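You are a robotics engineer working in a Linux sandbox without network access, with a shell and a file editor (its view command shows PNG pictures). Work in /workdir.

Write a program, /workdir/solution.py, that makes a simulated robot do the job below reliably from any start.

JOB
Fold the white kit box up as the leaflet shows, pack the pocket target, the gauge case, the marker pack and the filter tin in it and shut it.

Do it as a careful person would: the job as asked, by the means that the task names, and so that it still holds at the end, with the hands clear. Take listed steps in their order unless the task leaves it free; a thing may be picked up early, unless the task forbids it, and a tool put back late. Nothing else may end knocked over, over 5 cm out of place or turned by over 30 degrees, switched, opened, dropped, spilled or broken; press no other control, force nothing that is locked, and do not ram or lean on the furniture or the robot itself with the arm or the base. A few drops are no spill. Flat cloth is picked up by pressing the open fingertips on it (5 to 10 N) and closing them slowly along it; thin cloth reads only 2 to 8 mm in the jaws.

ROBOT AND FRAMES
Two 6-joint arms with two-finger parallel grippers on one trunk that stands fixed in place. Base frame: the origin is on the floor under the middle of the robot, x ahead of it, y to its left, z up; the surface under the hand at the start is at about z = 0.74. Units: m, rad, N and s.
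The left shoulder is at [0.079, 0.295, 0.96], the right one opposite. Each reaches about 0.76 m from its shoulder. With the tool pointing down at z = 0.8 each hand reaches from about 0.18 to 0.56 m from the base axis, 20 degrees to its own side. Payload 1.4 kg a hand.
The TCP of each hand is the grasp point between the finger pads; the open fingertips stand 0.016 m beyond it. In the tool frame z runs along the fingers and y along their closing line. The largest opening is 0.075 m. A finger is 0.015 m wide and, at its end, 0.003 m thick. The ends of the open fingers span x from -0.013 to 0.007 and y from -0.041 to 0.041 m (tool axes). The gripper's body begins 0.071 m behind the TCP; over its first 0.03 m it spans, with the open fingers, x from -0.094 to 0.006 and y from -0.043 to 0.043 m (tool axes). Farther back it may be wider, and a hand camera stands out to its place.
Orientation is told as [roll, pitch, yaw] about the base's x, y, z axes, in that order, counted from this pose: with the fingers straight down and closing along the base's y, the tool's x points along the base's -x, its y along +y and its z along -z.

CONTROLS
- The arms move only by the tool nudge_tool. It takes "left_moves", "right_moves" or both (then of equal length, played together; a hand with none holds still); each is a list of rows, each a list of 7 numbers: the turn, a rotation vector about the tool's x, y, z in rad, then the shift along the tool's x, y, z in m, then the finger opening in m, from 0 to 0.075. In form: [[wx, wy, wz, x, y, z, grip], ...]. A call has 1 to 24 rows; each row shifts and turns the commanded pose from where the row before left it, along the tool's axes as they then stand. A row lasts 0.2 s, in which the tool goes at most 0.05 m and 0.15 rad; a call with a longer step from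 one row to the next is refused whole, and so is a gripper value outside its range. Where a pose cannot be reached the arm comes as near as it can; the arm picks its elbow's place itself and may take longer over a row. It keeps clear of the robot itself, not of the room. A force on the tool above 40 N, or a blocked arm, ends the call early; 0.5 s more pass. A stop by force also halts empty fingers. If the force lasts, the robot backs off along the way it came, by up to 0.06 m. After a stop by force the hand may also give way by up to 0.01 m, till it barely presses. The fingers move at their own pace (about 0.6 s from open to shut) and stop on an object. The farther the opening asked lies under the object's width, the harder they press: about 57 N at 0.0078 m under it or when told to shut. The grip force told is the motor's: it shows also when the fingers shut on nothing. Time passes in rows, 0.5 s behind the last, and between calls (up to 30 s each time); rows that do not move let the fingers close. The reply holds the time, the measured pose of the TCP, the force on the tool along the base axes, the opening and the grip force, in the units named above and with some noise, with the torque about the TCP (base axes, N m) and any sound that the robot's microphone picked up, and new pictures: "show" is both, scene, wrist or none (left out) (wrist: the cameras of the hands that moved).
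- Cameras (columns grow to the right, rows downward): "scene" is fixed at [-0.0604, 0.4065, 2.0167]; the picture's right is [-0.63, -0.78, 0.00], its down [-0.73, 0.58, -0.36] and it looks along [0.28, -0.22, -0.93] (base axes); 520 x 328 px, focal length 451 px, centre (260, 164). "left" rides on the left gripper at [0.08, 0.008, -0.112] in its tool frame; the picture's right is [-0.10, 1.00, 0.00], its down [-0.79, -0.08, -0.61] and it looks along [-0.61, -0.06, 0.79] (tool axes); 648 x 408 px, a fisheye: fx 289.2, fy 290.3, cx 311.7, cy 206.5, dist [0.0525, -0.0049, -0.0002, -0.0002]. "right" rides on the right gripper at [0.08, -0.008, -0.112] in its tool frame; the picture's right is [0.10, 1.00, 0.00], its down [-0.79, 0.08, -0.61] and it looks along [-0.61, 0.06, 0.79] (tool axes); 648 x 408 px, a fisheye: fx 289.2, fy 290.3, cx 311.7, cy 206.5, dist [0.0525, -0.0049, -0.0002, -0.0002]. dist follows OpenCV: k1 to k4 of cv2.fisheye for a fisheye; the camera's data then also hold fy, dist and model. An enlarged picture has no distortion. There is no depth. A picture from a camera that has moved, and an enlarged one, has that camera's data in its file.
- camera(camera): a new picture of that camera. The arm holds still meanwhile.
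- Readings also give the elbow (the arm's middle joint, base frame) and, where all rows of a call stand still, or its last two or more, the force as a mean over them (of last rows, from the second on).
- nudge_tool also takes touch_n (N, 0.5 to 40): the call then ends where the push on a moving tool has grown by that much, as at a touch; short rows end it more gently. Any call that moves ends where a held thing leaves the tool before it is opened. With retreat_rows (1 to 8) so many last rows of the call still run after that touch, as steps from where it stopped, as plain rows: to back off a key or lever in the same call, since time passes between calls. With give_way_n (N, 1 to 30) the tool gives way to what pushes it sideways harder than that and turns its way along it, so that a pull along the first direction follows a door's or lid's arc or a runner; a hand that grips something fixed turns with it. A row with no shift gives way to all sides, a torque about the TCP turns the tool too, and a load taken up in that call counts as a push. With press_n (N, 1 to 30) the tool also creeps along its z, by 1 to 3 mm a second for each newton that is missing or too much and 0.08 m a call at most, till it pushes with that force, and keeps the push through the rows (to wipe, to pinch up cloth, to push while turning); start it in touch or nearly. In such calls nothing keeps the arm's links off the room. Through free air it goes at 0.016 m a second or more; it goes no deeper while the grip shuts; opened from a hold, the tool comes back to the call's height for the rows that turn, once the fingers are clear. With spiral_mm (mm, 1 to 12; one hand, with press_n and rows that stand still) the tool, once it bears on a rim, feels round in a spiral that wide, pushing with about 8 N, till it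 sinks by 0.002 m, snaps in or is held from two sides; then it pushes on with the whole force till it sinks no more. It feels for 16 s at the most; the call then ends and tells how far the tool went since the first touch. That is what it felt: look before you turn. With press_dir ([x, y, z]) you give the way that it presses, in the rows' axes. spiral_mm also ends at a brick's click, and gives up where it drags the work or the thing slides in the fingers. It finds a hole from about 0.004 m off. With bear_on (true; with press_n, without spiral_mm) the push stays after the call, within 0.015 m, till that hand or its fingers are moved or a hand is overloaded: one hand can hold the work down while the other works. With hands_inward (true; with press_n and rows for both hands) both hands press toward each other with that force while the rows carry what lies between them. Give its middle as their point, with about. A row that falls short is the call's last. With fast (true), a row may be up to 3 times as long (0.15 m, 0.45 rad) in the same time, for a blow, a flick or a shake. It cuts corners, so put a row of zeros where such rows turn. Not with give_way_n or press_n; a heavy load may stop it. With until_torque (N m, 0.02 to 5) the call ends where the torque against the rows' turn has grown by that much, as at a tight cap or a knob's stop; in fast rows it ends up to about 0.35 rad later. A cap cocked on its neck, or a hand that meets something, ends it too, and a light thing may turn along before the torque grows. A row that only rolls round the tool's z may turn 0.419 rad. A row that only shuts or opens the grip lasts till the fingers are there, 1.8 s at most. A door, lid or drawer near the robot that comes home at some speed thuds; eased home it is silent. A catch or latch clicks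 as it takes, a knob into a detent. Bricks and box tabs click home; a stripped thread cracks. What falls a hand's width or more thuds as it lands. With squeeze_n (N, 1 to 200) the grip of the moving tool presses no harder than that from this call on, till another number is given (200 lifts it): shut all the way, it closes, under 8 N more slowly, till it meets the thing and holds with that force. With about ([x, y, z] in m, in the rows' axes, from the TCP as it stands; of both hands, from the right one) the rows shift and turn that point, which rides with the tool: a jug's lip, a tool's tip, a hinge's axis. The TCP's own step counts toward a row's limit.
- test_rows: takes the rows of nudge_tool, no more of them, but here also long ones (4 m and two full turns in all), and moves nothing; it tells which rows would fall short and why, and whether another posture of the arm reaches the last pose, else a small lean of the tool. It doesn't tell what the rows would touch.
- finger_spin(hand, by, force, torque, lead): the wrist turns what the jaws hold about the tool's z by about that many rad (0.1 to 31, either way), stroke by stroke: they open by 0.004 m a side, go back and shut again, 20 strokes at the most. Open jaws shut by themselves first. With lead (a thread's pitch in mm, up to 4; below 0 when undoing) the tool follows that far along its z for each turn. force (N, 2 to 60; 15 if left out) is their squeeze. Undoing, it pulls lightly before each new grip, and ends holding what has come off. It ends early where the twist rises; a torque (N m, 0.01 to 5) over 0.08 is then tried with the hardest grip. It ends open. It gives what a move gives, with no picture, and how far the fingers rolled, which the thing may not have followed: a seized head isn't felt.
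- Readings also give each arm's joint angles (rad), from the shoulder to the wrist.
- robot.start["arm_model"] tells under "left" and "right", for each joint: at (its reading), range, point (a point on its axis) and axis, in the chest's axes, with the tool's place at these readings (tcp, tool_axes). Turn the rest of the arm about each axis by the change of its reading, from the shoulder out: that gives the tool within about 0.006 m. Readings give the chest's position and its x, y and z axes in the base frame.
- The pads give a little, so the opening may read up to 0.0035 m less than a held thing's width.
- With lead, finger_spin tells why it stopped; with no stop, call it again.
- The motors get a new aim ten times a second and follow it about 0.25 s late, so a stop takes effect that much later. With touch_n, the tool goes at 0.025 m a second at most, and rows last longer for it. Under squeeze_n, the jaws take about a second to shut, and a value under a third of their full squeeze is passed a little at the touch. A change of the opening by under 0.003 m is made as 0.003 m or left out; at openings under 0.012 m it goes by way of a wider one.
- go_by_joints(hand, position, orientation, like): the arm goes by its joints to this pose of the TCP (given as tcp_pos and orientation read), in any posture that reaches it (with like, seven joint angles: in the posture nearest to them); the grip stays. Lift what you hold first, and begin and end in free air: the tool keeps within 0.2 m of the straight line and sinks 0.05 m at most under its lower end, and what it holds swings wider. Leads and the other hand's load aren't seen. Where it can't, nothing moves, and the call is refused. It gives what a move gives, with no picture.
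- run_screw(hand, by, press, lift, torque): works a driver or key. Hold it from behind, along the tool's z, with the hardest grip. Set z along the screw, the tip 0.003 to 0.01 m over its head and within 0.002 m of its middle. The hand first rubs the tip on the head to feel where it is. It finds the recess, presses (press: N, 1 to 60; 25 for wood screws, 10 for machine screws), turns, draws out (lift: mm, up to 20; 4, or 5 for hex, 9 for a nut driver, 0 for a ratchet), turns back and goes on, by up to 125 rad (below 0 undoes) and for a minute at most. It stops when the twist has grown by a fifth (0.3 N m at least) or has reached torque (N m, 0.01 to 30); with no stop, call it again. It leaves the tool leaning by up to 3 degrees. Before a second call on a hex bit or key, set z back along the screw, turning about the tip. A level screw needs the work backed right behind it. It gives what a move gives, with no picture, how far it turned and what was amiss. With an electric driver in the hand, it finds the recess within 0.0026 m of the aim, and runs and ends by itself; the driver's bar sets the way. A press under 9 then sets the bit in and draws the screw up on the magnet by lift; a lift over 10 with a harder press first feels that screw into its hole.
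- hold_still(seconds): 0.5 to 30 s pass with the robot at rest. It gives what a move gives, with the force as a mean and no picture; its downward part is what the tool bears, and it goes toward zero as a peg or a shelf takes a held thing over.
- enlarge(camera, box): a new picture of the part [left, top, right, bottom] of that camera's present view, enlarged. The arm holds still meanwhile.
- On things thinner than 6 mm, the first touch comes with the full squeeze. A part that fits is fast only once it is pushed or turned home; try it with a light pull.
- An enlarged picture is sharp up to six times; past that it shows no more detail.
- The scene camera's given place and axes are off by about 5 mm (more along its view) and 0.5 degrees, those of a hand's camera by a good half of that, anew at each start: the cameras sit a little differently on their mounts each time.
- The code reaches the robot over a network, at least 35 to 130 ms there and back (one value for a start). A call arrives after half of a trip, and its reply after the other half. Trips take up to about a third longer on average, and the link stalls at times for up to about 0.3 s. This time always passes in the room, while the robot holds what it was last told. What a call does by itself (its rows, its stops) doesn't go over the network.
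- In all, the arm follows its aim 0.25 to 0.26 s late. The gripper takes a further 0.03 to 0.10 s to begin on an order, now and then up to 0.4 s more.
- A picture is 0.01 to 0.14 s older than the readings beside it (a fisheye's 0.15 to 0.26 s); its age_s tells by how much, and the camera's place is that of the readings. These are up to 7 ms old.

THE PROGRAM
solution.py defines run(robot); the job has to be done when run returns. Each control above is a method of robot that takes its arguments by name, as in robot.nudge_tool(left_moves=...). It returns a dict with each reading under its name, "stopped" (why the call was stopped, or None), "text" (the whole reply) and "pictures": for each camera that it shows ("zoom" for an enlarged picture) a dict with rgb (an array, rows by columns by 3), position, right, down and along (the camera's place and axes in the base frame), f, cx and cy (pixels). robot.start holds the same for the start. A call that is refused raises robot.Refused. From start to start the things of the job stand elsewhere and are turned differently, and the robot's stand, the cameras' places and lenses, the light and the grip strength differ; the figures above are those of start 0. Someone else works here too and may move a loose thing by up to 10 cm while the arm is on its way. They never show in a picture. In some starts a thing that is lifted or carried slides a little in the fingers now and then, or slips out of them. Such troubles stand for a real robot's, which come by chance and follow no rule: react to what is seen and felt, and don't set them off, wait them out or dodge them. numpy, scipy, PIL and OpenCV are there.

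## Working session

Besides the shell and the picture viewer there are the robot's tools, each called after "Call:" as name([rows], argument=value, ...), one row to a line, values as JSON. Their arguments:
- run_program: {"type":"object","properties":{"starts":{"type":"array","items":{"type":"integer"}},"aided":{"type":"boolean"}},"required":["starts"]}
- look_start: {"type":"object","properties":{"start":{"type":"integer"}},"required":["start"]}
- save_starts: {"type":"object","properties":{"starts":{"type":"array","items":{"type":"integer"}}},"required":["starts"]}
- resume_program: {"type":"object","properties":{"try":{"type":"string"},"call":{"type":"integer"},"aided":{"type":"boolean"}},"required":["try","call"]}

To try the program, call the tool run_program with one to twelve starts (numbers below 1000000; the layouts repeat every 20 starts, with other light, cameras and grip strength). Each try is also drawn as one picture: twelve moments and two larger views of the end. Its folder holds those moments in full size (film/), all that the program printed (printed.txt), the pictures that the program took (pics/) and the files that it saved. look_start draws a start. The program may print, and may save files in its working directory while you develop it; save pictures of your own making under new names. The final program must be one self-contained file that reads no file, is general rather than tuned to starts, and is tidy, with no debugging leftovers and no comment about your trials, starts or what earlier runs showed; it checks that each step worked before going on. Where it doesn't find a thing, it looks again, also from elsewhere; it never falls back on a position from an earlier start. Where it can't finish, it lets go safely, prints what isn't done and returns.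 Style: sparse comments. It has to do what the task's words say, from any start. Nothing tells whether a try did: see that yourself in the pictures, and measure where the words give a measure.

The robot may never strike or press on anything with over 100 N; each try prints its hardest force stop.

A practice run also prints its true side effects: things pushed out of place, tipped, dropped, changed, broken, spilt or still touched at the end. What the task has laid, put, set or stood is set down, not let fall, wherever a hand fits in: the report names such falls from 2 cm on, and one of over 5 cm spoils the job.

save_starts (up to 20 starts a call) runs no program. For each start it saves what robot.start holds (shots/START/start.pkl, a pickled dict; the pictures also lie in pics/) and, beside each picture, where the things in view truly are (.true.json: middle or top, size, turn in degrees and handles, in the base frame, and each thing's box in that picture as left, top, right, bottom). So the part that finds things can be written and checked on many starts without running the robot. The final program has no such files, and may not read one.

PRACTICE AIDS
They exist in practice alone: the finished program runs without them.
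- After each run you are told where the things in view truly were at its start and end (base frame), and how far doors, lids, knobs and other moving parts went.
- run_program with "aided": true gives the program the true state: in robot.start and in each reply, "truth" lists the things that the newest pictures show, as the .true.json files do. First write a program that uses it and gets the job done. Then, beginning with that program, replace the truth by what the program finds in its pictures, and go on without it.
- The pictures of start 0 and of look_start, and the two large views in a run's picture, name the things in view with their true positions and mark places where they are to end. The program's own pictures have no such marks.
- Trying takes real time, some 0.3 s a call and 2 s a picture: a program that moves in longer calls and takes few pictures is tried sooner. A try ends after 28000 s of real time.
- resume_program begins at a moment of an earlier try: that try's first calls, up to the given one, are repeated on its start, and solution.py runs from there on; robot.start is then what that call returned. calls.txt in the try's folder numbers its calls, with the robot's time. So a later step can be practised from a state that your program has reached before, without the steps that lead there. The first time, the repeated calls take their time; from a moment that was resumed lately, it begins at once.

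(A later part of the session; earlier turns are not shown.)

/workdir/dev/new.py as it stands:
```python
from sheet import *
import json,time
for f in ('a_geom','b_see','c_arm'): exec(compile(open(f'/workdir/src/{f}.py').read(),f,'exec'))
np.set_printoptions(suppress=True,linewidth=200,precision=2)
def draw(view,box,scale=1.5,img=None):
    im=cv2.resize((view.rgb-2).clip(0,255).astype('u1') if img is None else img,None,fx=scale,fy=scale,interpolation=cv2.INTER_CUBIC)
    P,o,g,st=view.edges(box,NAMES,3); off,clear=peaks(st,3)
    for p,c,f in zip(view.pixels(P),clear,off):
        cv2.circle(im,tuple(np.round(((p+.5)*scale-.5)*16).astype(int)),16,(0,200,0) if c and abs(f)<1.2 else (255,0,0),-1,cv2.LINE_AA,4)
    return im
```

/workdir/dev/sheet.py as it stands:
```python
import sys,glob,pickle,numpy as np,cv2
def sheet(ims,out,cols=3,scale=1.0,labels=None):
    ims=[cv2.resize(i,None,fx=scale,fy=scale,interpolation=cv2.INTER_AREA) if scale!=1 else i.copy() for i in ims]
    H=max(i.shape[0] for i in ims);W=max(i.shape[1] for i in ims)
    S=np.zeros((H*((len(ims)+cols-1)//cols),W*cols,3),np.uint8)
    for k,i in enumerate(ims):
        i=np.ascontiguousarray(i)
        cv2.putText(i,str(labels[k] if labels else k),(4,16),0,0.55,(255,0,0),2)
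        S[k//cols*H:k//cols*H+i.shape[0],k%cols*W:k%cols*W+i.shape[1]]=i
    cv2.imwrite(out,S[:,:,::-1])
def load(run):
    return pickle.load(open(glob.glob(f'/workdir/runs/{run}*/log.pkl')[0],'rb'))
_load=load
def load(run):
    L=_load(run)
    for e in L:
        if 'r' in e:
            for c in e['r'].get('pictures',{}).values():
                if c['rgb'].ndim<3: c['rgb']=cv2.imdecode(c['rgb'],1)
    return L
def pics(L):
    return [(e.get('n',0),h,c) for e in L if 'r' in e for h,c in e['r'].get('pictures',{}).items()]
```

```bash
cd /workdir/src; cat e_job.py
```

```text
# ---------------------------------------------------------------- the job

LEFT, NEAR = np.array([0.0, 1, 0]), np.array([-1.0, 0, 0])


class Job(Folder):

    def __init__(self, robot):
        super().__init__(robot)
        self.looked, self.taken_from, self.goods = None, None, {}

    def repeat(self, what, times, step, *arguments):
        """Call a step, which looks and acts, until it finds its work done."""
        for _ in range(times):
            try:
                if step(*arguments):
                    return
            except Fault as fault:
                self.recover(fault)
        raise Unfinished(what)

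    def recover(self, fault):
        """Set down what is carried, let go and lift the hands."""
        if self.taken_from and self.right.opening > 0.03:
            with suppress(Fault):
                p, R = self.taken_from
                self.line(self.right, [(p + UP * 0.06, R), (p, R)], rest=1)
        self.taken_from = None
        for arm in self.arms:
            for _ in range(3):
                try:
                    if arm.tip()[0][2] < TABLE + 0.1:
                        if arm.grip < arm.opening + 0.002 and not arm.push.any():
                            self.set_grip(arm, min(OPEN, arm.opening + 0.02), loose=True, squeeze_n=200)
                        self.rise(arm)
                    break
                except Fault:
                    continue

    def park(self, arm):
        if arm.tip()[0][2] < TABLE + 0.09 or arm.push.any():
            self.rise(arm)
        self.swing(arm, np.array([0.28, -0.25, 0.93] if arm is self.right else [0.3, 0.5, 0.97]), DOWN)

    def hold(self, X, Y, force):
        """Keep the card down with the right hand."""
        if not self.right.push.any():
            p = self.box.at(X, Y, 3)
            self.press(self.right, p, self.right.upright(p, 25), force)

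    # -- looking

    def view(self, arm, tip=None, R=None, grip=OPEN):
        if tip is not None:
            self.swing(arm, tip, R, grip=grip, rest=1, show='wrist')
        state = arm.state()
        view = View(self.reply['pictures'][arm.name], *arm.camera(state, arm.errors))
        view.arm, view.state = arm, state
        return view

    def views(self, arm, X, Y):
        height = max(0.15, self.box.rim()[0][:, 2].max() - TABLE + 0.05)
        views, target = [], self.box.at(X, Y) + UP * height
        for spin in (0, 75, -75):
            p = target - (spin == 0) * 0.04 * unit((target - arm.base) * [1, 1, 0])
            try:
                views.append(self.view(arm, p, arm.upright(p, 0, spin)))
            except Fault:
                if arm.adrift:
                    raise
        return views

    def look(self, arm, X, Y, *creases):
        """Measure the box and these creases from above a point of it, unless that has just been done."""
        if self.looked != (self.reply['time_s'], arm.name, X, Y):
            self.box = self.estimate(self.views(arm, X, Y), creases)
            self.looked = self.reply['time_s'], arm.name, X, Y
        return self.box

    def learn(self, view, shots, spans):
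        """Add a view of the flat blank to an arm's calibration."""
        arm, box = view.arm, self.box
        fit = Fit([view], box, spans, 1e-5, {}, (0.02, 0.06))
        if fit.hit.sum() < max(80, 0.7 * fit.seen.sum()):
            return False
        Q = np.kron(np.eye(2), box.R)
        covariance = Q.T @ fit.covariance[3:, 3:] @ Q + np.diag(np.repeat([0.0005, 0.0015], 3) ** 2)
        shots.append((view.state, (view.eye - box.at(0, 0)) @ box.R, box.R.T @ view.axes,
                      np.linalg.inv(np.linalg.cholesky(covariance))))
        self.box = box.moved(calibrate(arm, shots, box.pose, fixed=arm is self.right))
        return True

    def find(self, arm, places, seen):
        """Look down from these places till the flat blank shows; gives the arm's first calibration shots."""
        shots, known = [], self.box
        for x, y in places:
            p = np.array([x, y, 0.96])
            view = self.view(arm, p, arm.upright(p))
            seen.append(view)
            self.box = find_blank(view)[1]
            fit = Fit([view], self.box, (25, 15, 8, 4), 1e-5, {}, (0.02, 0.06))
            if fit.hit.sum() > max(150, 0.8 * fit.seen.sum()):
                if arm is self.right:
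                    Q = known.R @ self.box.R.T
                    view.eye, view.axes = known.at(0, 0) + Q @ (view.eye - self.box.at(0, 0)), Q @ view.axes
                    self.box = known
                if self.learn(view, shots, (4, 3)):
                    return shots
        raise Unfinished('the flat box is not to be seen')

    def calibrate(self, arm, shots, seen, centre):
        for k, (dx, dy, z, lean, sway, spin) in enumerate((
                (0, 0.03, 0.13, 0, 0, 0), (-0.06, 0.06, 0.06, 0, 0, -80), (0.06, 0.02, 0.06, 20, 0, -70),
                (-0.06, 0.1, 0.07, 0, 20, 80), (0.04, 0.11, 0.06, 15, -20, 70), (0, -0.06, 0.07, 30, 0, 0),
                (0.04, 0.12, 0.06, 10, 15, 0))):
            p = np.array([centre[0] + dx, centre[1] + dy, TABLE + z])
            R = arm.facing(p, lean, spin, sway)
            if arm.reaches((p, R)):
                seen.append(self.view(arm, p, R, OPEN * (k % 2 == 0)))
                self.learn(seen[-1], shots, (40, 25, 15, 8, 4, 3) if len(shots) < 3 else (15, 8, 4, 3))
        if len(shots) < 5:
            raise Unfinished('the flat box is not seen well enough')
        self.rise(arm, 0.15)

    def survey(self):
        """Find the blank, calibrate both arms on it and map the free part of the mat."""
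        left, right, seen = self.left, self.right, []
        self.park(right)
        shots = self.find(left, ((0.34, 0.2), (0.42, 0.25), (0.3, 0.35), (0.38, 0.05)), seen)
        x, y = self.box.pose[:2]
        self.calibrate(left, shots, seen, (np.clip(x, 0.36, 0.44), np.clip(y, 0.16, 0.3)))
        for p in np.array([(0.42, 0.3, 0.95), (0.4, 0.55, 0.95), (0.25, 0.5, 0.97)]):
            seen.append(self.view(left, p, left.upright(p, 10 * (p[0] > 0.3))))
        shots = self.find(right, ((0.36, -0.1), (0.42, 0), (0.3, -0.2)), seen)
        self.calibrate(right, shots, seen, (0.35, np.clip(y - 0.25, -0.08, -0.03)))
        seen.append(self.view(right, np.array([0.28, -0.25, 0.93]), DOWN))
        self.map_table(seen)
        self.spy(seen[-1], None)

    def map_table(self, views):
        free = self.box.cuts(self.box.at(0, 0, 5000), GROUND.reshape(-1, 3)).reshape(GROUND.shape[:2])
        mat = np.zeros_like(free)
        for view in views:
            view.eye, view.axes = view.arm.camera(view.state, view.arm.errors)
            mat |= view.shows(narrow(view.mat, 3), GROUND) & (np.linalg.norm(GROUND - view.eye, axis=-1) < 0.55)
        x, y = GROUND[:, 0, 0], GROUND[0, :, 1]
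        self.table_edge = np.percentile(x[mat[:, (y > 0.3) & (y < 0.6)].argmax(0)], 20)
        free = narrow(widen(free | mat, 5), 5) | (x < self.table_edge + 0.02)[:, None]
        self.room = distance_transform_edt(free) * CELL

    def crowding(self, box):
        """By how much the card comes too near to other things, or its base to the table's edge."""
        cells = (box.rim()[0][::4, :2] - GROUND[0, 0, :2]) / CELL
        room = map_coordinates(self.room, cells.T, order=1, mode='nearest').min()
        return max(0, 0.015 - room) + max(0, self.table_edge + 0.1 - box.pose[0])

    def spot(self, y, yaw):
        """The free place nearest to where the arms work best."""
        def cost(pose):
            return 2 * abs(pose[0] - 0.385) + pose[1] + 20 * self.crowding(self.box.moved(pose))
        return np.array(min(((x, y + dy, yaw) for x in np.arange(0.375, 0.44, 0.01)
                             for dy in np.arange(0, 0.13, 0.01)), key=cost))

    # -- sides and ears

    def grip_on(self, name):
        """Where on a side's edge the hand works best, its camera's side, and how far it can lever there."""
        best, s, flat = (None, None, 0), 1 if name == 'sideR' else -1, self.box.bent(**{name: 0})
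        for Y in (-10, -55, 35):
            for side in (self.box.way(0, -1), self.box.way(0, 1)):
                edge = (s * 139, Y)
                pose, first, last = self.lever_poses(flat, name, edge, side)
                ready = all(map(self.left.reaches, (pose(first, 0.006, 26, 6), pose(first, 0.006, 12, 1), pose(first, above=0.07))))
                on_table = self.box.at(s * 80, Y)[0] > self.table_edge + 0.01
                if ready and on_table and min(last, 39) > best[2]:
                    best = edge, side, min(last, 39)
        return best

    def bring_near(self):
        """Push a far blank toward the robot by its far edge."""
        arm, box = self.left, self.look(self.left, 0, 0)
        if max(self.grip_on(name)[2] for name in ('sideL', 'sideR')) >= 33:
            return True
        R = tool(box.way(-sin(30), 0, -cos(30)), box.way(1, 0))
        p, way = box.at(-150, 60, 2), box.way(1, 0)
        self.swing(arm, p + (UP + way * 0.6) * 0.07, R, grip=OPEN)
        self.line(arm, [(p + UP * 0.004, R), (p, R, OPEN, -UP * 3)], step=0.015, rest=1)
        far = np.clip(box.pose[0] - 0.43, 0.03, 0.12)
        self.line(arm, [(p + way * far, R, OPEN, way * 2 - UP * 3)], step=0.008, rest=1)
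        self.line(arm, [(p + way * (far - 0.005) + UP * 0.005, R)])
        self.box = box.moved(box.pose + way * (far - 0.008))
        self.rise(arm)

    def placed(self, distance, degrees):
        off = self.box.pose - self.work
        return norm(off[:2]) < distance and abs(wrap(off[2])) < degrees

    def place(self, wall):
        """Carry the box to its working place by a standing side."""
        arm, box = self.left, self.look(self.left, 0, 0, wall)
        if self.placed(0.015, 5):
            return True
        c = box.crease(wall, (139 if wall == 'sideR' else -139, 45))
        p, R = c.point + c.way(box[wall]) * 0.0265, tool(-UP, box.way(0, 1))
        if not (arm.reaches((p, R)) and arm.reaches((p + UP * 0.06, R))):
            R = tool(-UP, box.way(0, -1))
        path = [(*pose, 0.005) for pose in (box.pose, *self.turn_path(), self.work)]
        self.swing(arm, p + UP * 0.06, R, grip=0.04)
        self.line(arm, [(p, R)], rest=1)
        self.set_grip(arm, 0, rest=3, squeeze_n=200)
        self.carry(path + [(*self.work, 0)])
        self.let_go(arm)

    def side(self, name):
        box = self.look(self.left, 0, 0, name, 'fear' + name[-1], 'bear' + name[-1])
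        placed = self.placed(0.06, 12)
        if box[name] > 85:
            return True
        edge, side, _ = self.grip_on(name)
        other = 'sideL' if name == 'sideR' else 'sideR'
        if box[other] > 70 > box[name] and (edge is None or not self.placed(0.04, 10)):
            self.place(other)
            return False
        if edge is None:
            raise Unfinished('a side is out of reach')
        if box[name] < 12:
            self.lever(name, edge, side)
        elif box[name] > 72 and placed:
            self.crush(name, edge, NEAR, 156)
        elif r := self.take(name, edge, side):
            if not self.placed(0.015, 5):
                self.carry([(*self.work, 0)], self.left.push[3:] * 0.7)
                side = self.box.R @ box.R.T @ side
            self.flatten(name, edge, side, r, 20, 8)

    def sides(self):
        self.repeat('the flat box is out of reach', 4, self.bring_near)
        self.work = self.spot(0.32, 180)
        for name in sorted(('sideL', 'sideR'), key=lambda name: -self.grip_on(name)[2]):
            self.repeat('a side does not stand', 12, self.side, name)
            self.repeat('the box does not stay in place', 4, self.place, name)

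    def ear(self, name):
        self.hold(0, 316, 9)
        angle = self.look(self.left, 0, -40 if name[0] == 'f' else 20, name, 'side' + name[-1])[name]
        if 83 < angle < 100:
            return True
        self.swing_ear(name, *((68, 1) if angle > 90 else (155, 8) if angle < 60 else (162, 8)))

    def ears(self):
        for name in ('fearL', 'fearR', 'bearR', 'bearL'):
            self.repeat('an ear does not stay in', 5, self.ear, name)

    # -- the front wall

    def front(self):
        self.hold(0, 316, 9)
        box, edge = self.look(self.left, 0, -90, 'front', 'top', 'inner'), (15, -187.1)
        if box['roll'] > 165 and box['front'] > 82:
            return True
        if box['front'] > 30:
            self.roll_in()
            self.seat_tabs()
        elif box['roll'] < 12:
            self.lever('roll', edge, box.way(1, 0))
        elif r := self.take('roll', edge, box.way(1, 0)):
            self.raise_front(edge[0], r)

    def front_wall(self):
        self.repeat('the tabs of the front wall are not in', 12, self.front)
        self.park(self.right)

    # -- the lid

    def turn_path(self):
        """Poses that turn the box about its middle, with the lid passing the robot's side."""
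        if abs(wrap(self.box.pose[2] - self.work[2])) < 45:
            return []
        yaws = np.linspace(self.box.pose[2] % 360, 0, 9)

        def poses(x, y):
            return [(x + 0.118 * sin(yaw) - 0.04 * sin(yaw), y - 0.118 * cos(yaw), yaw) for yaw in yaws]

        def cost(centre):
            crowding = max(self.crowding(self.box.moved(pose)) for pose in poses(*centre))
            return 2 * abs(centre[0] - 0.375) + centre[1] + 20 * crowding

        return poses(*min(((x, y) for x in np.arange(0.345, 0.43, 0.015) for y in np.arange(0.36, 0.5, 0.03)), key=cost))

    def turn_round(self):
        self.work = self.spot(0.07, 0)
        self.repeat('the box is not turned round', 4, self.place, 'sideR')

    def tuck(self, name, edge, side, low, high):
        """Crease a wing or the flap of the lid till it rests between two angles."""
        angle = self.look(self.left, 0, 240, name)[name]
        if low < angle < high:
            return True
        if not self.placed(0.04, 10):
            self.place('sideR')
        elif angle < 11:
            self.lever(name, edge, side)
        elif r := self.take(name, edge, side):
            if name == 'flap':
                self.overfold(name, edge, side, r, 128)
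            else:
                self.flatten(name, edge, side, r, 10, 8 * (angle > 70))

    def lid_creases(self):
        for name, X in (('wingR', 126.4), ('wingL', -126.4)):
            self.repeat('a wing does not stand', 10, self.tuck, name, (X, 230), self.box.way(0, 1), 88, 110)
        self.repeat('the flap does not stand', 10, self.tuck, 'flap', (0, 335.8), self.box.way(-1, 0), 55, 110)
        self.repeat('the box does not stay in place', 4, self.place, 'sideR')

    def back(self):
        if self.look(self.left, 0, 200, 'back', 'lid', 'flap')['back'] > 28:
            return True
        self.hold(0, 0, 12)
        self.lift_lid()

    def back_wall(self):
        self.repeat('the back wall is not up', 4, self.back)
        self.park(self.right)
        self.park(self.left)

    # -- packing

    def spy(self, view, name):
        """Note the goods that a view shows; gives the named one if it is among them."""
        seen = {other: good for other in GOODS if (good := find_good(view, other)[1])}
        self.goods.update(seen)
        return seen.get(name)

    def seek(self, name):
        """Look for a good where it was last seen, then all over the right hand's part of the table."""
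        arm, known = self.right, [self.goods[name].foot[:2]] if name in self.goods else []
        for xy in known + [(0.42, -0.22), self.box.pose[:2], (0.32, -0.1), (0.52, -0.15), (0.32, -0.36), (0.5, -0.36)]:
            p = np.r_[xy, TABLE + 0.15]
            if good := self.spy(self.view(arm, p, arm.upright(p, 10)), name):
                return good
        raise Unfinished(f'the {name} is not to be seen')

    def packed(self, good):
        X, Y, Z = self.box.local(good.outline).T
        return np.abs(X).max() < 80 and np.abs(Y).max() < 86 and Z[0] < 10

    def gap(self, points, name=None):
        """How far these points are from the box's walls and from the goods but the named one."""
        X, Y, _ = self.box.local(points).T
        walls = np.abs(np.maximum(np.abs(X) - 91.5, np.maximum(-81 - Y, Y - 86.5))).min() * MM - 0.003
        return min([walls] + [good.gap(points) for good in self.goods.values() if good.name != name])

    def finger_room(self, good, turn):
        """The good's width across this turn from its own yaw, and the free space beside it there."""
        R, width = good.R @ about(UP, turn), good.size[0 if turn % 180 == 90 else 1]
        points = [good.foot + R @ [x, y * (width / 2 + 0.004), 0] for x in (-0.012, 0, 0.012) for y in (-1, 1)]
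        return width, self.gap(np.array(points), good.name) + 0.004

    def free_place(self, name, turn):
        """The good laid in the box, as near to its own place as the others allow."""
        def laid(shift):
            return Good(name, self.box.at(*GOODS[name][1] + shift, 3), self.box.pose[2] - turn)

        def cost(shift):
            good = laid(shift)
            tight = max(0, 0.006 - self.gap(good.outline, name)) + max(0, 0.012 - self.finger_room(good, turn)[1]) / 2
            return norm(shift) * MM + 30 * tight + (not self.packed(good))

        shifts = np.mgrid[-96:97:8, -64:65:8].reshape(2, -1).T
        return laid(np.zeros(2) if cost(np.zeros(2)) == 0 else min(shifts, key=cost))

    def plan_pick(self, good):
        """Fingertip poses at the good and at its place, the good's width and the opening to come with."""
        def merit(turn):
            width, room = self.finger_room(good, turn)
            return min(room, 0.012) - width / 4 + 0.002 * cos(good.yaw + turn - self.box.pose[2])

        for turn in sorted(range(0, 360, 30 if good.name == 'filter tin' else 90), key=merit, reverse=True):
            (width, room), place = self.finger_room(good, turn), self.free_place(good.name, turn)
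            for lean in (20, 25, 30, 35, 10) if self.box.local(place.foot)[0] > -20 else (20, 25, 28, 10):
                poses = [(g.foot + UP * 0.0055, g.R @ about(UP, turn) @ about(LEFT, -lean) @ DOWN) for g in (good, place)]
                if all(self.right.reaches((p + UP * up, R)) for p, R in poses for up in (0, 0.08)):
                    return *poses, width, min(OPEN, width + 2 * np.clip(room - 0.006, 0.003, 0.008))
        raise Unfinished(f'the {good.name} is out of reach')

    def reach_for(self, good):
        """Come down over a good by steps; gives the plan if the good is still there at the last look."""
        arm, plan = self.right, self.plan_pick(good)
        for height in (0.065, 0.028):
            (p, R), _, _, grip = plan
            if height > 0.05:
                self.swing(arm, p + UP * 0.08, R, grip=grip)
            self.line(arm, [(p + UP * height, R, grip)], rest=1, show='wrist', squeeze_n=200)
            before, good = good, self.spy(self.view(arm), good.name)
            if not good or norm(good.foot - before.foot) > 0.012:
                return None
            plan = self.plan_pick(good)
        return plan if norm(rotvec(plan[0][1] @ R.T)) < 0.3 else None

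    def put(self, name):
        arm, good = self.right, self.seek(name)
        if self.packed(good):
            return True
        if not (plan := self.reach_for(good)):
            return self.rise(arm)
        (p, R), (q, Q), width, grip = plan
        self.line(arm, [(p + UP * 0.022, R, grip), (p, R)], step=0.008, rest=1)
        self.set_grip(arm, 0, rest=5, squeeze_n=25)
        if abs(arm.opening - width + 0.001) > 0.005:
            raise Fault(f'the {name} is not in the fingers')
        self.taken_from = p, R
        self.line(arm, [(at * [1, 1, 0] + UP * (TABLE + 0.068), axes) for at, axes in plan[:2]], step=0.025, rest=1)
        self.line(arm, [(q + UP * 0.012, Q), (q, Q)], step=0.015, rest=2)
        self.taken_from, self.goods[name] = None, Good(name, q - UP * 0.0055, 0)
        self.set_grip(arm, arm.opening + 0.012, loose=True)
        self.line(arm, [(q + UP * 0.075, Q)], squeeze_n=200)

    def pack(self):
        self.look(self.right, 0, -20, 'back', 'lid')
        for name in GOODS:
            self.repeat(f'the {name} is not in the box', 8, self.put, name)

    # -- shutting

    def leaning(self, toward_lid, toward_robot):
        R = tool(self.box.way(0, -sin(toward_lid), -cos(toward_lid)), self.box.way(-1, 0))
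        return about(R[:, 1] * np.sign(np.cross(R[:, 1], R[:, 2]) @ self.box.way(1, 0)), toward_robot) @ R

    def on_lid(self, deg, S=135, newtons=1.2, gap=0.0):
        """The left fingertip on the lid's outer face, S from its crease, with the lid at this slope."""
        back = min(deg, 90)
        off = 27 * np.tan(np.radians(max(0, 67 - deg))) + np.interp(deg, (100, 150), (5, 3)) + gap
        p, R = self.box.bent(back=back, lid=deg - back).on('lid', 0, 134.7 + S, -off)
        return p, self.leaning(np.interp(deg, (100, 160), (35, 25)), 25), 0, R[:, 2] * newtons

    def lower_lid(self):
        left, right, box = self.left, self.right, self.box
        first = box['back'] + box['lid']
        self.press(right, box.at(-8, -3), self.leaning(-42, 10), 10)
        p, R, *_ = self.on_lid(first, gap=25)
        self.swing(left, p + box.way(0, 0.02, 0.03), R, grip=0)
        self.line(left, [self.on_lid(first, newtons=0, gap=15)], rest=1)
        self.line(left, [self.on_lid(deg) for deg in np.linspace(first, 120, 12)], rest=1)
        p, R = right.tip()[0], right.aim()[1]
        self.line(right, [(p, R, 0, -UP * 2), (box.at(0, -30, 45), R), (box.at(0, -60, 70), R), (box.at(0, -150, 85), R)])
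        self.swing(right, box.at(0, -150, 86), self.leaning(-30, 15))
        self.line(left, [self.on_lid(deg, S, 160 / S) for deg, S in ((130, 130), (140, 120), (150, 110), (160, 110))],
                  step=0.01, rest=1)

    def tuck_flap(self):
        """Push the flap in past the front wall with the right fingertip while the left lowers the lid."""
        left, right, box, R = self.left, self.right, self.box, self.leaning(-30, 15)
        self.line(right, [(box.at(0, -120, 86), R)], rest=1)
        lead, sink = np.zeros(3), 0.0
        for deg, down, Y, Z, inward, times in ((160, 1.5, -94, 82, 1, 1), (160, 2, -84, 78, 3, 1), (160, 2.5, -76, 75, 4.5, 1),
                                               (160, 2.5, -71, 74, 5, 5), (164, 2.5, -73, 63, 5, 3),
                                               (168, 2.5, -75, 53, 5, 3), (173, 5, -78, 53, 4, 1)):
            p, Q, _, force = self.on_lid(deg, 110, down)
            for _ in range(times):
                self.play({left: left.plan([(p + UP * sink, Q, 0, force - box.way(0, 0.35 * inward))], step=0.004, rest=1),
                           right: right.plan([(box.at(0, Y, Z) + lead, R, 0, box.way(0, inward))], step=0.006, rest=1)})
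                miss = box.at(0, Y, Z) - right.tip()[0]
                lead, sink = lead + miss * [0.8, 0.8, 0.6], sink + 0.6 * (p - left.tip()[0])[2]
                if norm(miss) < 0.003:
                    break
        self.line(right, [(box.at(0, -82, 58), R), (box.at(0, -125, 75), R)])
        for deg, down in ((177, 5), (180, 7)):
            self.line(left, [self.on_lid(deg, 110, down)], step=0.004, rest=2)

    def lid(self):
        box = self.look(self.right, 0, -20, 'back', 'lid', 'flap')
        if box['back'] + box['lid'] > 172:
            return True
        self.lower_lid()
        self.tuck_flap()
        self.rise(self.left)
        self.park(self.left)

    def shut(self):
        self.repeat('the lid is not shut', 2, self.lid)
        self.park(self.right)

    STEPS = (survey, sides, ears, front_wall, turn_round, lid_creases, back_wall, pack, shut)


def run(robot):
    job = Job(robot)
    try:
        for step in job.STEPS:
            step(job)
    except (Fault, Unfinished) as trouble:
        job.recover(trouble)
        print('Not done:', trouble)
```

```bash
cd /workdir/dev; ls; cat mk2.py; cat ov.py; cat sm.sh; cat data.py; cat t26.py
```

```text
arm.py
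base.py
c1.py
c2.py
c3.py
d1.py
data.py
dbg.py
dry.py
dry2.py
dryall.sh
e1.py
e2.py
e3.py
fit006.pkl
head.py
job.py
kin.py
l1.py
last.sh
lib.py
map.npy
mk.py
mk2.py
model.py
move.py
move_old.py
new.py
off.py
ov.py
pin.py
py
sheet.py
show.py
sm.sh
t1.py
t10.py
t11.py
t12.py
t13.py
t2.py
t20.py
t21.py
t22.py
t23.py
t24.py
t25.py
t26.py
t3.py
t4.py
t5.py
t6.py
t7.py
t8.py
t9.py
track.py
txt.py
x1.py
x2.py
x3.py
x4.py
x5.py
x6.py
x7.py
x8.py
x_body.py
xl.py
y1.py
y2.py
y3.py
y4.py
y5.py
y6.py
y7.py
y8.py
y9.py
z1.py
z2.py
z3.py
# mk2.py [final] [truth=1] [upto=step] [from=run:step] [exp=file]
import sys,glob,base64,re
A=dict((a.split('=')+[1])[:2] for a in sys.argv[1:]); src='\n\n'.join(open(f).read() for f in sorted(glob.glob('/workdir/src/*.py')))
if 'final' not in A:
    if 'from' in A:
        run,step=A.pop('from').split(':'); d=glob.glob(f'/workdir/runs/{run}*')[0]; A['after']=step
        A['state']=base64.b64encode(open(f'{d}/state_{step}.pkl','rb').read()).decode()
        print(d.split('/')[-1],re.findall(f'== saved {step} at call (\\d+)',open(d+'/say.txt').read()))
    src+=open('/workdir/dev/ov.py').read()+(open(f'/workdir/dev/{A["exp"]}.py').read() if 'exp' in A else '')+f'\nCFG={A!r}\n'
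open('/workdir/solution.py','w').write(src); compile(src,'s','exec')


# ======== development overlay
import pickle,sys,base64,traceback,time,zlib
LOG=[]
SHORT={'right side':'sideR','left side':'sideL','right front ear':'fearR','left front ear':'fearL','right back ear':'bearR','left back ear':'bearL','front wall':'front','wall top':'top','inner wall':'inner','back wall':'back','lid':'lid','lid flap':'flap','right lid wing':'wingR','left lid wing':'wingL'}
GOODN=('pocket target','gauge case','marker pack','filter tin')
def say(*a): LOG.append(dict(tag='say',t=' '.join(str(np.round(x,1)) if isinstance(x,(np.ndarray,float)) else str(x) for x in a)))
def I(v): return '['+' '.join(f'{x:.0f}' for x in v)+']'
def felt(a):
    p,R,P,A=a.chain.forward(a.q); lag=a.friction(a.q)
    return np.linalg.lstsq(np.cross(A,p+R@TIP-P)/(STIFFNESS*lag)[:,None],(a.asked-a.q)/lag-a.lead,rcond=None)[0]
class Spy:
    def __init__(s,robot): s._r=robot; s.start=robot.start; s.Refused=robot.Refused; s.n=0
    def __getattr__(s,name):
        def f(**k):
            r=getattr(s._r,name)(**k); s.n+=1
            return r
        return f
def where():
    f=sys._getframe(2); out=[]
    while f:
        if f.f_code.co_name not in ('call','play','line','repeat','run','<module>','look','estimate','<lambda>','views','main') and 'solution' in f.f_code.co_filename: out.append(f.f_code.co_name)
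        f=f.f_back
    return '.'.join(out[:2][::-1])
class Dev(Job):
    T=None
    def note_truth(s,r):
        if s.T is None: s.T=dict(ang={},goods={},box=None,boff=np.zeros(3),tilt=0)
        T=s.T; ch=[]
        for t in r.get('truth',[]):
            k=SHORT.get(t['name'][14:])
            if k and 'now' in t:
                if abs(t['now']-T.setdefault('shown',{}).get(k,0))>1.5: T['shown'][k]=t['now']; ch.append(f'{k}={t["now"]:.0f}')
                T['ang'][k]=t['now']
            elif t['name']=='white kit box':
                b=np.r_[t['centre'][:2],t['yaw']]
                if T['box'] is None or norm((b-T.get('sb',b))[:2])>.0015 or abs(wrap(b[2]-T.get('sb',b)[2]))>1.5 or abs(t.get('tilt',0)-T['tilt'])>1: ch.append(f'BOX{I(b*[1e3,1e3,1])}'+(f't{t["tilt"]}' if t.get('tilt') else '')); T['sb']=b
                T['box']=b; T['tilt']=t.get('tilt',0)
            elif t['name'] in GOODN:
                g=np.r_[t['centre'],t.get('yaw',0),t.get('tilt',0)]; o=T['goods'].get(t['name'])
                if o is not None and norm((g-o)[:3])>.002: ch.append(t['name'][:5]+I(g*[1e3,1e3,1e3,1,1]))
                T['goods'][t['name']]=g
        return ' '.join(ch)
    def call(s,control,**k):
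        try: r=Job.call(s,control,**k)
        except Fault as e: say('REFUSED',control,e); raise
        s.pend=(where(),[a for a in s.arms if a.name+'_moves' in k],s.note_truth(r),control)
        if control!='nudge_tool': s.trace()
        return r
    def trace(s):
        if not getattr(s,'pend',None): return
        w,arms,ch,control=s.pend; s.pend=None; r=s.reply; b=s.box or Box([0,0,0]); t=f'  {s.robot.n} {w}'
        for a in arms:
            (p,R),(q,Q)=a.tip(),a.aim(); t+=f' {a.name[0].upper()}{I(b.local(p))} e{I((p-q)@b.R/MM)} F{I(felt(a)@b.R)} w{I(np.degrees(rotvec(R@Q.T)@b.R))} o{a.opening/MM:.1f}/{a.squeeze:.0f}'
        bad=r['stopped'] or next((x for x in r['text'].split('\n') if 'out of reach' in x),'')
        say(t,ch,r.get('heard') or '',('!! '+bad[:150]) if bad else '')
    def play(s,*a,**k):
        try: Job.play(s,*a,**k)
        finally: s.trace()
    def recover(s,fault):
        say('FAULT',s.robot.n,where(),str(fault)[:200],[f.name for f in traceback.extract_tb(fault.__traceback__)][1:5]); Job.recover(s,fault)
        s.nf=getattr(s,'nf',0)+1
        if s.nf==int(CFG.get('strict',99)): raise Unfinished('strict')
    def repeat(s,what,times,*a): return Job.repeat(s,what,min(times,int(CFG.get('times',99))),*a)
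    def view(s,arm,*a,**k):
        v=Job.view(s,arm,*a,**k); c=s.reply['pictures'][arm.name]
        v.id=len(LOG); LOG.append(dict(tag='view',n=s.robot.n,where=where(),arm=arm.name,pic={**c,'rgb':cv2.imencode('.jpg',c['rgb'],[cv2.IMWRITE_JPEG_QUALITY,95])[1]},eye=v.eye,axes=v.axes,tip=arm.tip(),opening=arm.opening,T=pickle.loads(pickle.dumps(s.T))))
        return v
    def true_box(s): return Box(s.T['box']+s.T['boff'],s.T['ang'])
    def estimate(s,views,*a,**k):
        e=dict(tag='look',n=s.robot.n,where=where(),ids=[v.id for v in views],args=a,kw=k,prior=(s.box.pose,s.box.angles),T=pickle.loads(pickle.dumps(s.T))); LOG.append(e)
        aided=s.T['box'] is not None
        if CFG.get('truth'): b=s.true_box(); msg=''
        else:
            t0=time.time(); b=Job.estimate(s,views,*a,**k); msg=f'{time.time()-t0:.1f}s'
            if aided:
                t=s.true_box(); d=b.pose-t.pose; d[2]=wrap(d[2])
                msg+=f' ERR {I(d*[1e3,1e3,1])} '+' '.join(f'{n}{b[n]-t[n]:+.0f}' for n in NAMES[1:] if abs(b[n]-t[n])>3)
        e['got']=(b.pose,b.angles)
        say('look',s.robot.n,e['where'],I(b.pose*[1e3,1e3,1]),' '.join(f'{n}={b[n]:.0f}' for n in NAMES[1:] if abs(b[n]-s.box[n])>2.5),msg)
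        return b
    def spy(s,view,name):
        if CFG.get('truth'):
            for k,g in s.T['goods'].items(): s.goods[k]=Good(k,np.r_[g[:2]+s.T['boff'][:2],g[2]-GOODS[k][0][2]/2e3],g[3]+90)
            return s.goods.get(name)
        g=Job.spy(s,view,name); msg=''
        if g and name in s.T['goods']:
            t=s.T['goods'][name]; msg=f'ERR {I((g.foot+UP*g.size[2]/2-t[:3]-np.r_[s.T["boff"][:2],0])*1e3)} {(g.yaw-t[3]+45)%90-45:.0f}'
        if name: say('spy',s.robot.n,name[:6],(I(g.foot*1e3),g.yaw) if g else None,msg)
        return g
    def map_table(s,views):
        Job.map_table(s,views)
        if s.T['box'] is not None: s.T['boff']=s.box.pose-s.T['box']; s.T['boff'][2]=wrap(s.T['boff'][2])
        LOG.append(dict(tag='map',room=s.room,box=s.box.pose)); say('edge',s.table_edge*1e3,'boff',s.T['boff']*[1e3,1e3,1])
    def save(s,name):
        d={k:v for k,v in s.__dict__.items() if k not in('robot','reply','arms','left','right','box','pend')}
        d['goods']={k:(g.foot,g.yaw) for k,g in s.goods.items()}; d['box']=(s.box.pose,s.box.angles); d['n']=s.robot.n
        d['arms']=[({k:v for k,v in a.__dict__.items() if k!='chain'},a.chain.__dict__) for a in s.arms]
        open(f'state_{name}.pkl','wb').write(zlib.compress(pickle.dumps(d))); say('== saved',name,'at call',s.robot.n,f't={s.reply["time_s"]:.0f}')
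def restore(blob,spy):
    d=pickle.loads(zlib.decompress(blob)); s=Dev.__new__(Dev); s.robot=spy; s.reply=spy.start; spy.n=d.pop('n'); arms=[]
    for ad,cd in d.pop('arms'):
        a=Arm.__new__(Arm); a.__dict__.update(ad); a.chain=Chain.__new__(Chain); a.chain.__dict__.update(cd); arms.append(a)
    s.__dict__.update(d); s.box=Box(*s.box); s.taken_from=None; s.looked=None; s.nf=0; s.goods={k:Good(k,*g) for k,g in d.get('goods',{}).items()}; s.arms=tuple(arms); s.left,s.right=arms
    return s
def run(robot):
    np.set_printoptions(suppress=True); spy=Spy(robot); names=[f.__name__ for f in Job.STEPS]
    if CFG.get('state'): s=restore(base64.b64decode(CFG['state']),spy)
    else: s=Dev(spy); s.note_truth(robot.start)
    try:
        if 'main' in globals() and CFG.get('state'): main(s)
        else:
            for n in names[names.index(CFG['after'])+1 if CFG.get('after') else 0:names.index(CFG.get('upto','shut'))+1]:
                getattr(s,n)(); s.save(n)
            if 'main' in globals(): main(s)
        say('END ok',' '.join(f'{k}={v:.0f}' for k,v in s.T['ang'].items()))
    except (Fault,Unfinished) as e:
        say('END FAILED',s.robot.n,repr(e)[:200],[f.name for f in traceback.extract_tb(e.__traceback__)][1:6])
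        s.recover(e); print('Not done:',e)
    except Exception: say('END CRASH',traceback.format_exc()[-700:])
    pickle.dump(LOG,open('log.pkl','wb')); open('say.txt','w').write('\n'.join(e['t'] for e in LOG if e['tag']=='say')+'\n')
#!/bin/bash
# sm.sh N : summary of the last N runs
date +%T; for d in $(ls -d /workdir/runs/* | tail -${1:-1}); do echo "## $(basename $d)"; grep -E "${2:-^[^ ]|!!}" $d/say.txt | cut -c1-${3:-210}; done
from new import *
import pickle,glob
def attach(d,L):
    J=[(np.array(json.load(open(f))['position']),f[:-4]+'png') for f in sorted(glob.glob(d+'/pics/*.json')) if 'true' not in f]; k=0
    for e in L:
        if e['tag']=='view':
            for j in range(k,len(J)):
                if np.abs(J[j][0]-e['pic']['position']).max()<1.1e-4: e['file']=J[j][1]; k=j+1; break
def logs(pat):
    for d in sorted(sum((glob.glob(f'/workdir/runs/{p}*') for p in pat.split(',')),[])):
        try: L=pickle.load(open(d+'/log.pkl','rb'))
        except Exception: continue
        attach(d,L); yield d.split('/')[-1],L
def looks(pat):
    for run,L in logs(pat):
        for e in L:
            if e['tag']=='look' and e['T']['box'] is not None:
                e['run']=run; e['views']=[L[i] for i in e['ids']]; e['true']=Box(e['T']['box']+e['T']['boff'],e['T']['ang']); yield e
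def mkview(v):
    pic={**v['pic'],'rgb':cv2.imread(v['file'])[...,::-1].copy() if 'file' in v else cv2.imdecode(v['pic']['rgb'],1)}
    w=View(pic,v['eye'].copy(),v['axes'].copy()); w.raw=pic['rgb']; return w
from data import *
def groups(C):
    if C and not all(isinstance(c,str) for c in C): return C
    if 'front' in C: return [('front','roll')]
    if 'back' in C: return [('back','lid')]+['flap']*('flap' in C)
    return [c for c in C if 'side' in c]+[c for c in C if 'side' not in c]
sub=[int(c) for c in sys.argv[3]] if len(sys.argv)>3 else (0,1,2)
for e in list(looks(sys.argv[1]))[eval('np.s_['+sys.argv[2]+']')]:
    V=[mkview(v) for i,v in enumerate(e['views']) if i in sub]; t=e['true']; prior=Box(*e['prior']); t0=time.time(); C=e['args'][0]
    rng=np.random.default_rng(e['n']); prior=prior.moved(t.pose+rng.uniform(-1,1,3)*[.03,.03,8])
    f=measure(V,prior,groups(C),.06,np.arange(-12,13,3)); b=f.box
    d=np.r_[(b.pose-t.pose)[:2]*1e3,wrap(b.pose[2]-t.pose[2])].round(1)
    N=[n for n in NAMES[1:]+['roll'] if n not in('top','inner') and (n in str(groups(C)) or abs(b[n]-t[n])>4)]
    print(e['run'][:3],e['n'],d,f'{f.hit.mean():.2f}',' '.join(f'{n} {t[n]:.0f}{b[n]-t[n]:+.0f}'+'<<'*int(abs(b[n]-t[n])>4) for n in N),f'{time.time()-t0:.1f}s')
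```

```bash
cd /workdir; ls runs | tail -30; cat dev/new.py dev/dry2.py dev/dryall.sh; cat dev/t23.py; for d in runs/090_* runs/098_*; do echo $d $(grep -E "^edge" $d/say.txt); done
```

```text
075_start13
076_start13
077_start13
078_start13
079_start13
080_start13
081_start13
082_start13
083_start13
084_start13
085_start13
086_start13
087_start13
088_start13
089_start13
090_start0
090_start13
090_start5
091_start13
092_start13
093_start13
094_start13
095_start13
096_start13
097_start0
097_start6
098_start0
098_start6
099_start6
100_start6
from sheet import *
import json,time
for f in ('a_geom','b_see','c_arm'): exec(compile(open(f'/workdir/src/{f}.py').read(),f,'exec'))
np.set_printoptions(suppress=True,linewidth=200,precision=2)
def draw(view,box,scale=1.5,img=None):
    im=cv2.resize((view.rgb-2).clip(0,255).astype('u1') if img is None else img,None,fx=scale,fy=scale,interpolation=cv2.INTER_CUBIC)
    P,o,g,st=view.edges(box,NAMES,3); off,clear=peaks(st,3)
    for p,c,f in zip(view.pixels(P),clear,off):
        cv2.circle(im,tuple(np.round(((p+.5)*scale-.5)*16).astype(int)),16,(0,200,0) if c and abs(f)<1.2 else (255,0,0),-1,cv2.LINE_AA,4)
    return im
# dry run: perfect arms, scripted card; finds reach faults
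import sys,glob,pickle,json,traceback
for f in sorted(glob.glob('/workdir/src/*.py')): exec(compile(open(f).read(),f,'exec'))
np.set_printoptions(suppress=True,precision=3)
TRAY=[(.345,-.122),(.395,-.122),(.495,-.172),(.445,-.224),(.445,-.222),(.445,-.172),(.495,-.222),(.395,-.122),(.395,-.172),(.395,-.222),(.445,-.322),(.445,-.272),(.345,-.272),(.395,-.272),(.395,-.272),(.445,-.272),(.395,-.272),(.395,-.322),(.345,-.222),(.345,-.322)]
class R0:
    Refused=KeyError
class Dry(Job):
    n=0; pics=0; w=0
    def call(s,control,**k):
        s.n+=1; s.pics+='show' in k; s.reply=dict(stopped=None,text='',time_s=s.n,pictures={}); return s.reply
    def play(s,plans,**k):
        Job.play(s,plans,**k)
        for a in plans:
            a.q=a.goal; a.opening=max(a.grip,.002 if a is s.left else s.w)
            for q,g,F in plans[a]:
                p,R=a.true_pose(a.state(q),a.errors); p=p+R@TIP
                for m in (0,):
                    body=p-R[:,2]*.1
                    if body[2]<.95 and body[0]-.043*abs(R[0,1])+min(0,F[2])*MM*.7<STAND_FRONT-.003: s.note('BODY',a.name,np.round(p,3)); break
    def note(s,*a):
        w='.'.join(f.name for f in traceback.extract_stack()[3:-2] if f.name not in('repeat','line','play','<module>','go'))
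        if (a[0],w) not in s.seen: s.seen.add((a[0],w)); print('   ',*a,w)
    def recover(s,f):
        print('    FAULT',f,[x.name for x in traceback.extract_tb(f.__traceback__)][1:4],np.round(s.box.pose,3)); s.faults+=1
        if s.faults>1: raise Unfinished('faults')
        Job.recover(s,f)
    def view(s,arm,tip=None,R=None,grip=OPEN):
        if tip is not None: s.swing(arm,tip,R,grip=grip,rest=1,show='wrist')
    def views(s,*a,**k):
        v=Job.views(s,*a,**k)
        if len(v)<2: s.note('VIEWS',len(v))
        return v
    def estimate(s,*a,**k): return s.box
    def find(s,arm,places,seen): s.view(arm,np.r_[places[0],.96],arm.upright(np.r_[places[0],.96])); return [0]
    def learn(s,view,shots,spans): shots.append(0); return True
    def map_table(s,v):
        x,y=GROUND[...,0],GROUND[...,1]; t=s.tray
        free=~((abs(x-t[0])<.115)&(abs(y-t[1])<.085))&~((x>t[0]+.145+.25*(y-t[1]-.12))&(y>t[1]+.1)&(y<t[1]+.55))
        s.table_edge=t[0]-.19; s.room=distance_transform_edt(free)*CELL
    def spy(s,v,name): return s.goods.get(name)
    def plan_pick(s,g): r=Job.plan_pick(s,g); s.w=r[2]; return r
    def set(s,**k): s.box=s.box.bent(**k)
    def jog(s,d=.006,a=1.5): s.box=s.box.moved(s.box.pose+s.rng.normal(size=3)*[d,d,a])
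    def lever(s,n,*a): Job.lever(s,n,*a); s.set(**{'inner' if n=='roll' else n:14}); s.jog(.003)
    def flatten(s,n,e,*a):
        Job.flatten(s,n,e,*a); s.set(**{n:78 if 'side' in n else 97}); s.box=s.box.moved(s.box.pose-s.box.crease(n,e).out*.03*('side' in n)); s.jog()
    def crush(s,n,*a): Job.crush(s,n,*a); s.set(**{n:92,'fear'+n[-1]:-38,'bear'+n[-1]:-38})
    def carry(s,*a): Job.carry(s,*a); s.jog(.003,1)
    def swing_ear(s,n,*a): Job.swing_ear(s,n,*a); s.set(**{n:88})
    def raise_front(s,*a): Job.raise_front(s,*a); s.set(front=48,top=20,inner=35)
    def seat_tabs(s,*a): Job.seat_tabs(s,*a); s.set(front=90,top=82,inner=98)
    def overfold(s,n,*a): Job.overfold(s,n,*a); s.set(**{n:66})
    def lift_lid(s): Job.lift_lid(s); s.set(back=38,lid=10)
    def tuck_flap(s): Job.tuck_flap(s); s.set(back=88,lid=94,flap=85)
def go(n,upto):
    r=R0(); r.start=pickle.load(open(f'/workdir/shots/{n}/start.pkl','rb')); s=Dry(r); s.rng=np.random.default_rng(n); s.seen=set(); s.faults=0
    T={}
    for f in glob.glob(f'/workdir/shots/{n}/**/*.true.json',recursive=True):
        t=json.load(open(f)); T.update({x['name']:x for x in (t if isinstance(t,list) else t['things'])})
    b=T['white kit box']; s.box=Box([*b['centre'][:2],b['yaw']]); s.tray=np.r_[TRAY[n],.744]
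    s.goods={k:Good(k,s.tray+[x*.052,y*.038,0],0) for k,(x,y) in zip(GOODS,((-1,1),(-1,-1),(1,1),(1,-1)))}
    for a in s.arms: a.errors[:6]=s.rng.normal(size=6)*[.01,.02,.02,.04,.04,.04]
    print(n,end=' ')
    try:
        for st in Job.STEPS:
            getattr(s,st.__name__)()
            if st.__name__ in('sides','turn_round'): pass
            if st.__name__==upto: break
        print('ok',s.n,s.pics,end='; ')
    except (Fault,Unfinished) as e: print('    FAILED',repr(e),[x.name for x in traceback.extract_tb(e.__traceback__)][1:5])
if __name__=='__main__':
    for n in sys.argv[2:]: go(int(n),sys.argv[1])
cd /workdir/dev; (./py dry2.py ${1:-shut} 0 1 2 3 4 5 6 7 8 9 > /tmp/d1.txt 2>&1 & ./py dry2.py ${1:-shut} 10 11 12 13 14 15 16 17 18 19 > /tmp/d2.txt 2>&1; wait); cat /tmp/d1.txt /tmp/d2.txt | uniq | cut -c1-200 | head -30
from data import *
want={('099_start6',245):0,('099_start6',270):1,('100_start6',376):0,('100_start6',407):1}
ims=[]
for e in list(looks('099*'))+list(looks('100*')):
    if (e['run'],e['n']) in want:
        V=[mkview(v) for v in e['views']]; t=e['true']; f=Fit(V,t,(4,3,2),.002,{},(.001,.003)); print(f.hit.sum(),len(f.hit),(f.box.pose-t.pose)*[1e3,1e3,1])
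        v=V[want[e['run'],e['n']]]; im=draw(v,f.box,2.4,v.raw); uv=v.pixels(t.at(0,0))*2.4; x=int(np.clip(uv[0]-450,0,im.shape[1]-900)); ims.append(im[:660,x:x+900])
sheet(ims,'/tmp/a.png',2)
runs/090_start0 edge 155.0 boff [ 3.3 -0.3 0. ]
runs/090_start13 edge 195.0 boff [-0.5 5.8 0. ]
runs/090_start5
runs/098_start0 edge 155.0 boff [ 4. -0.4 -0. ]
runs/098_start6 edge 300.0 boff [ 2.9 -1.9 -0.5]
```

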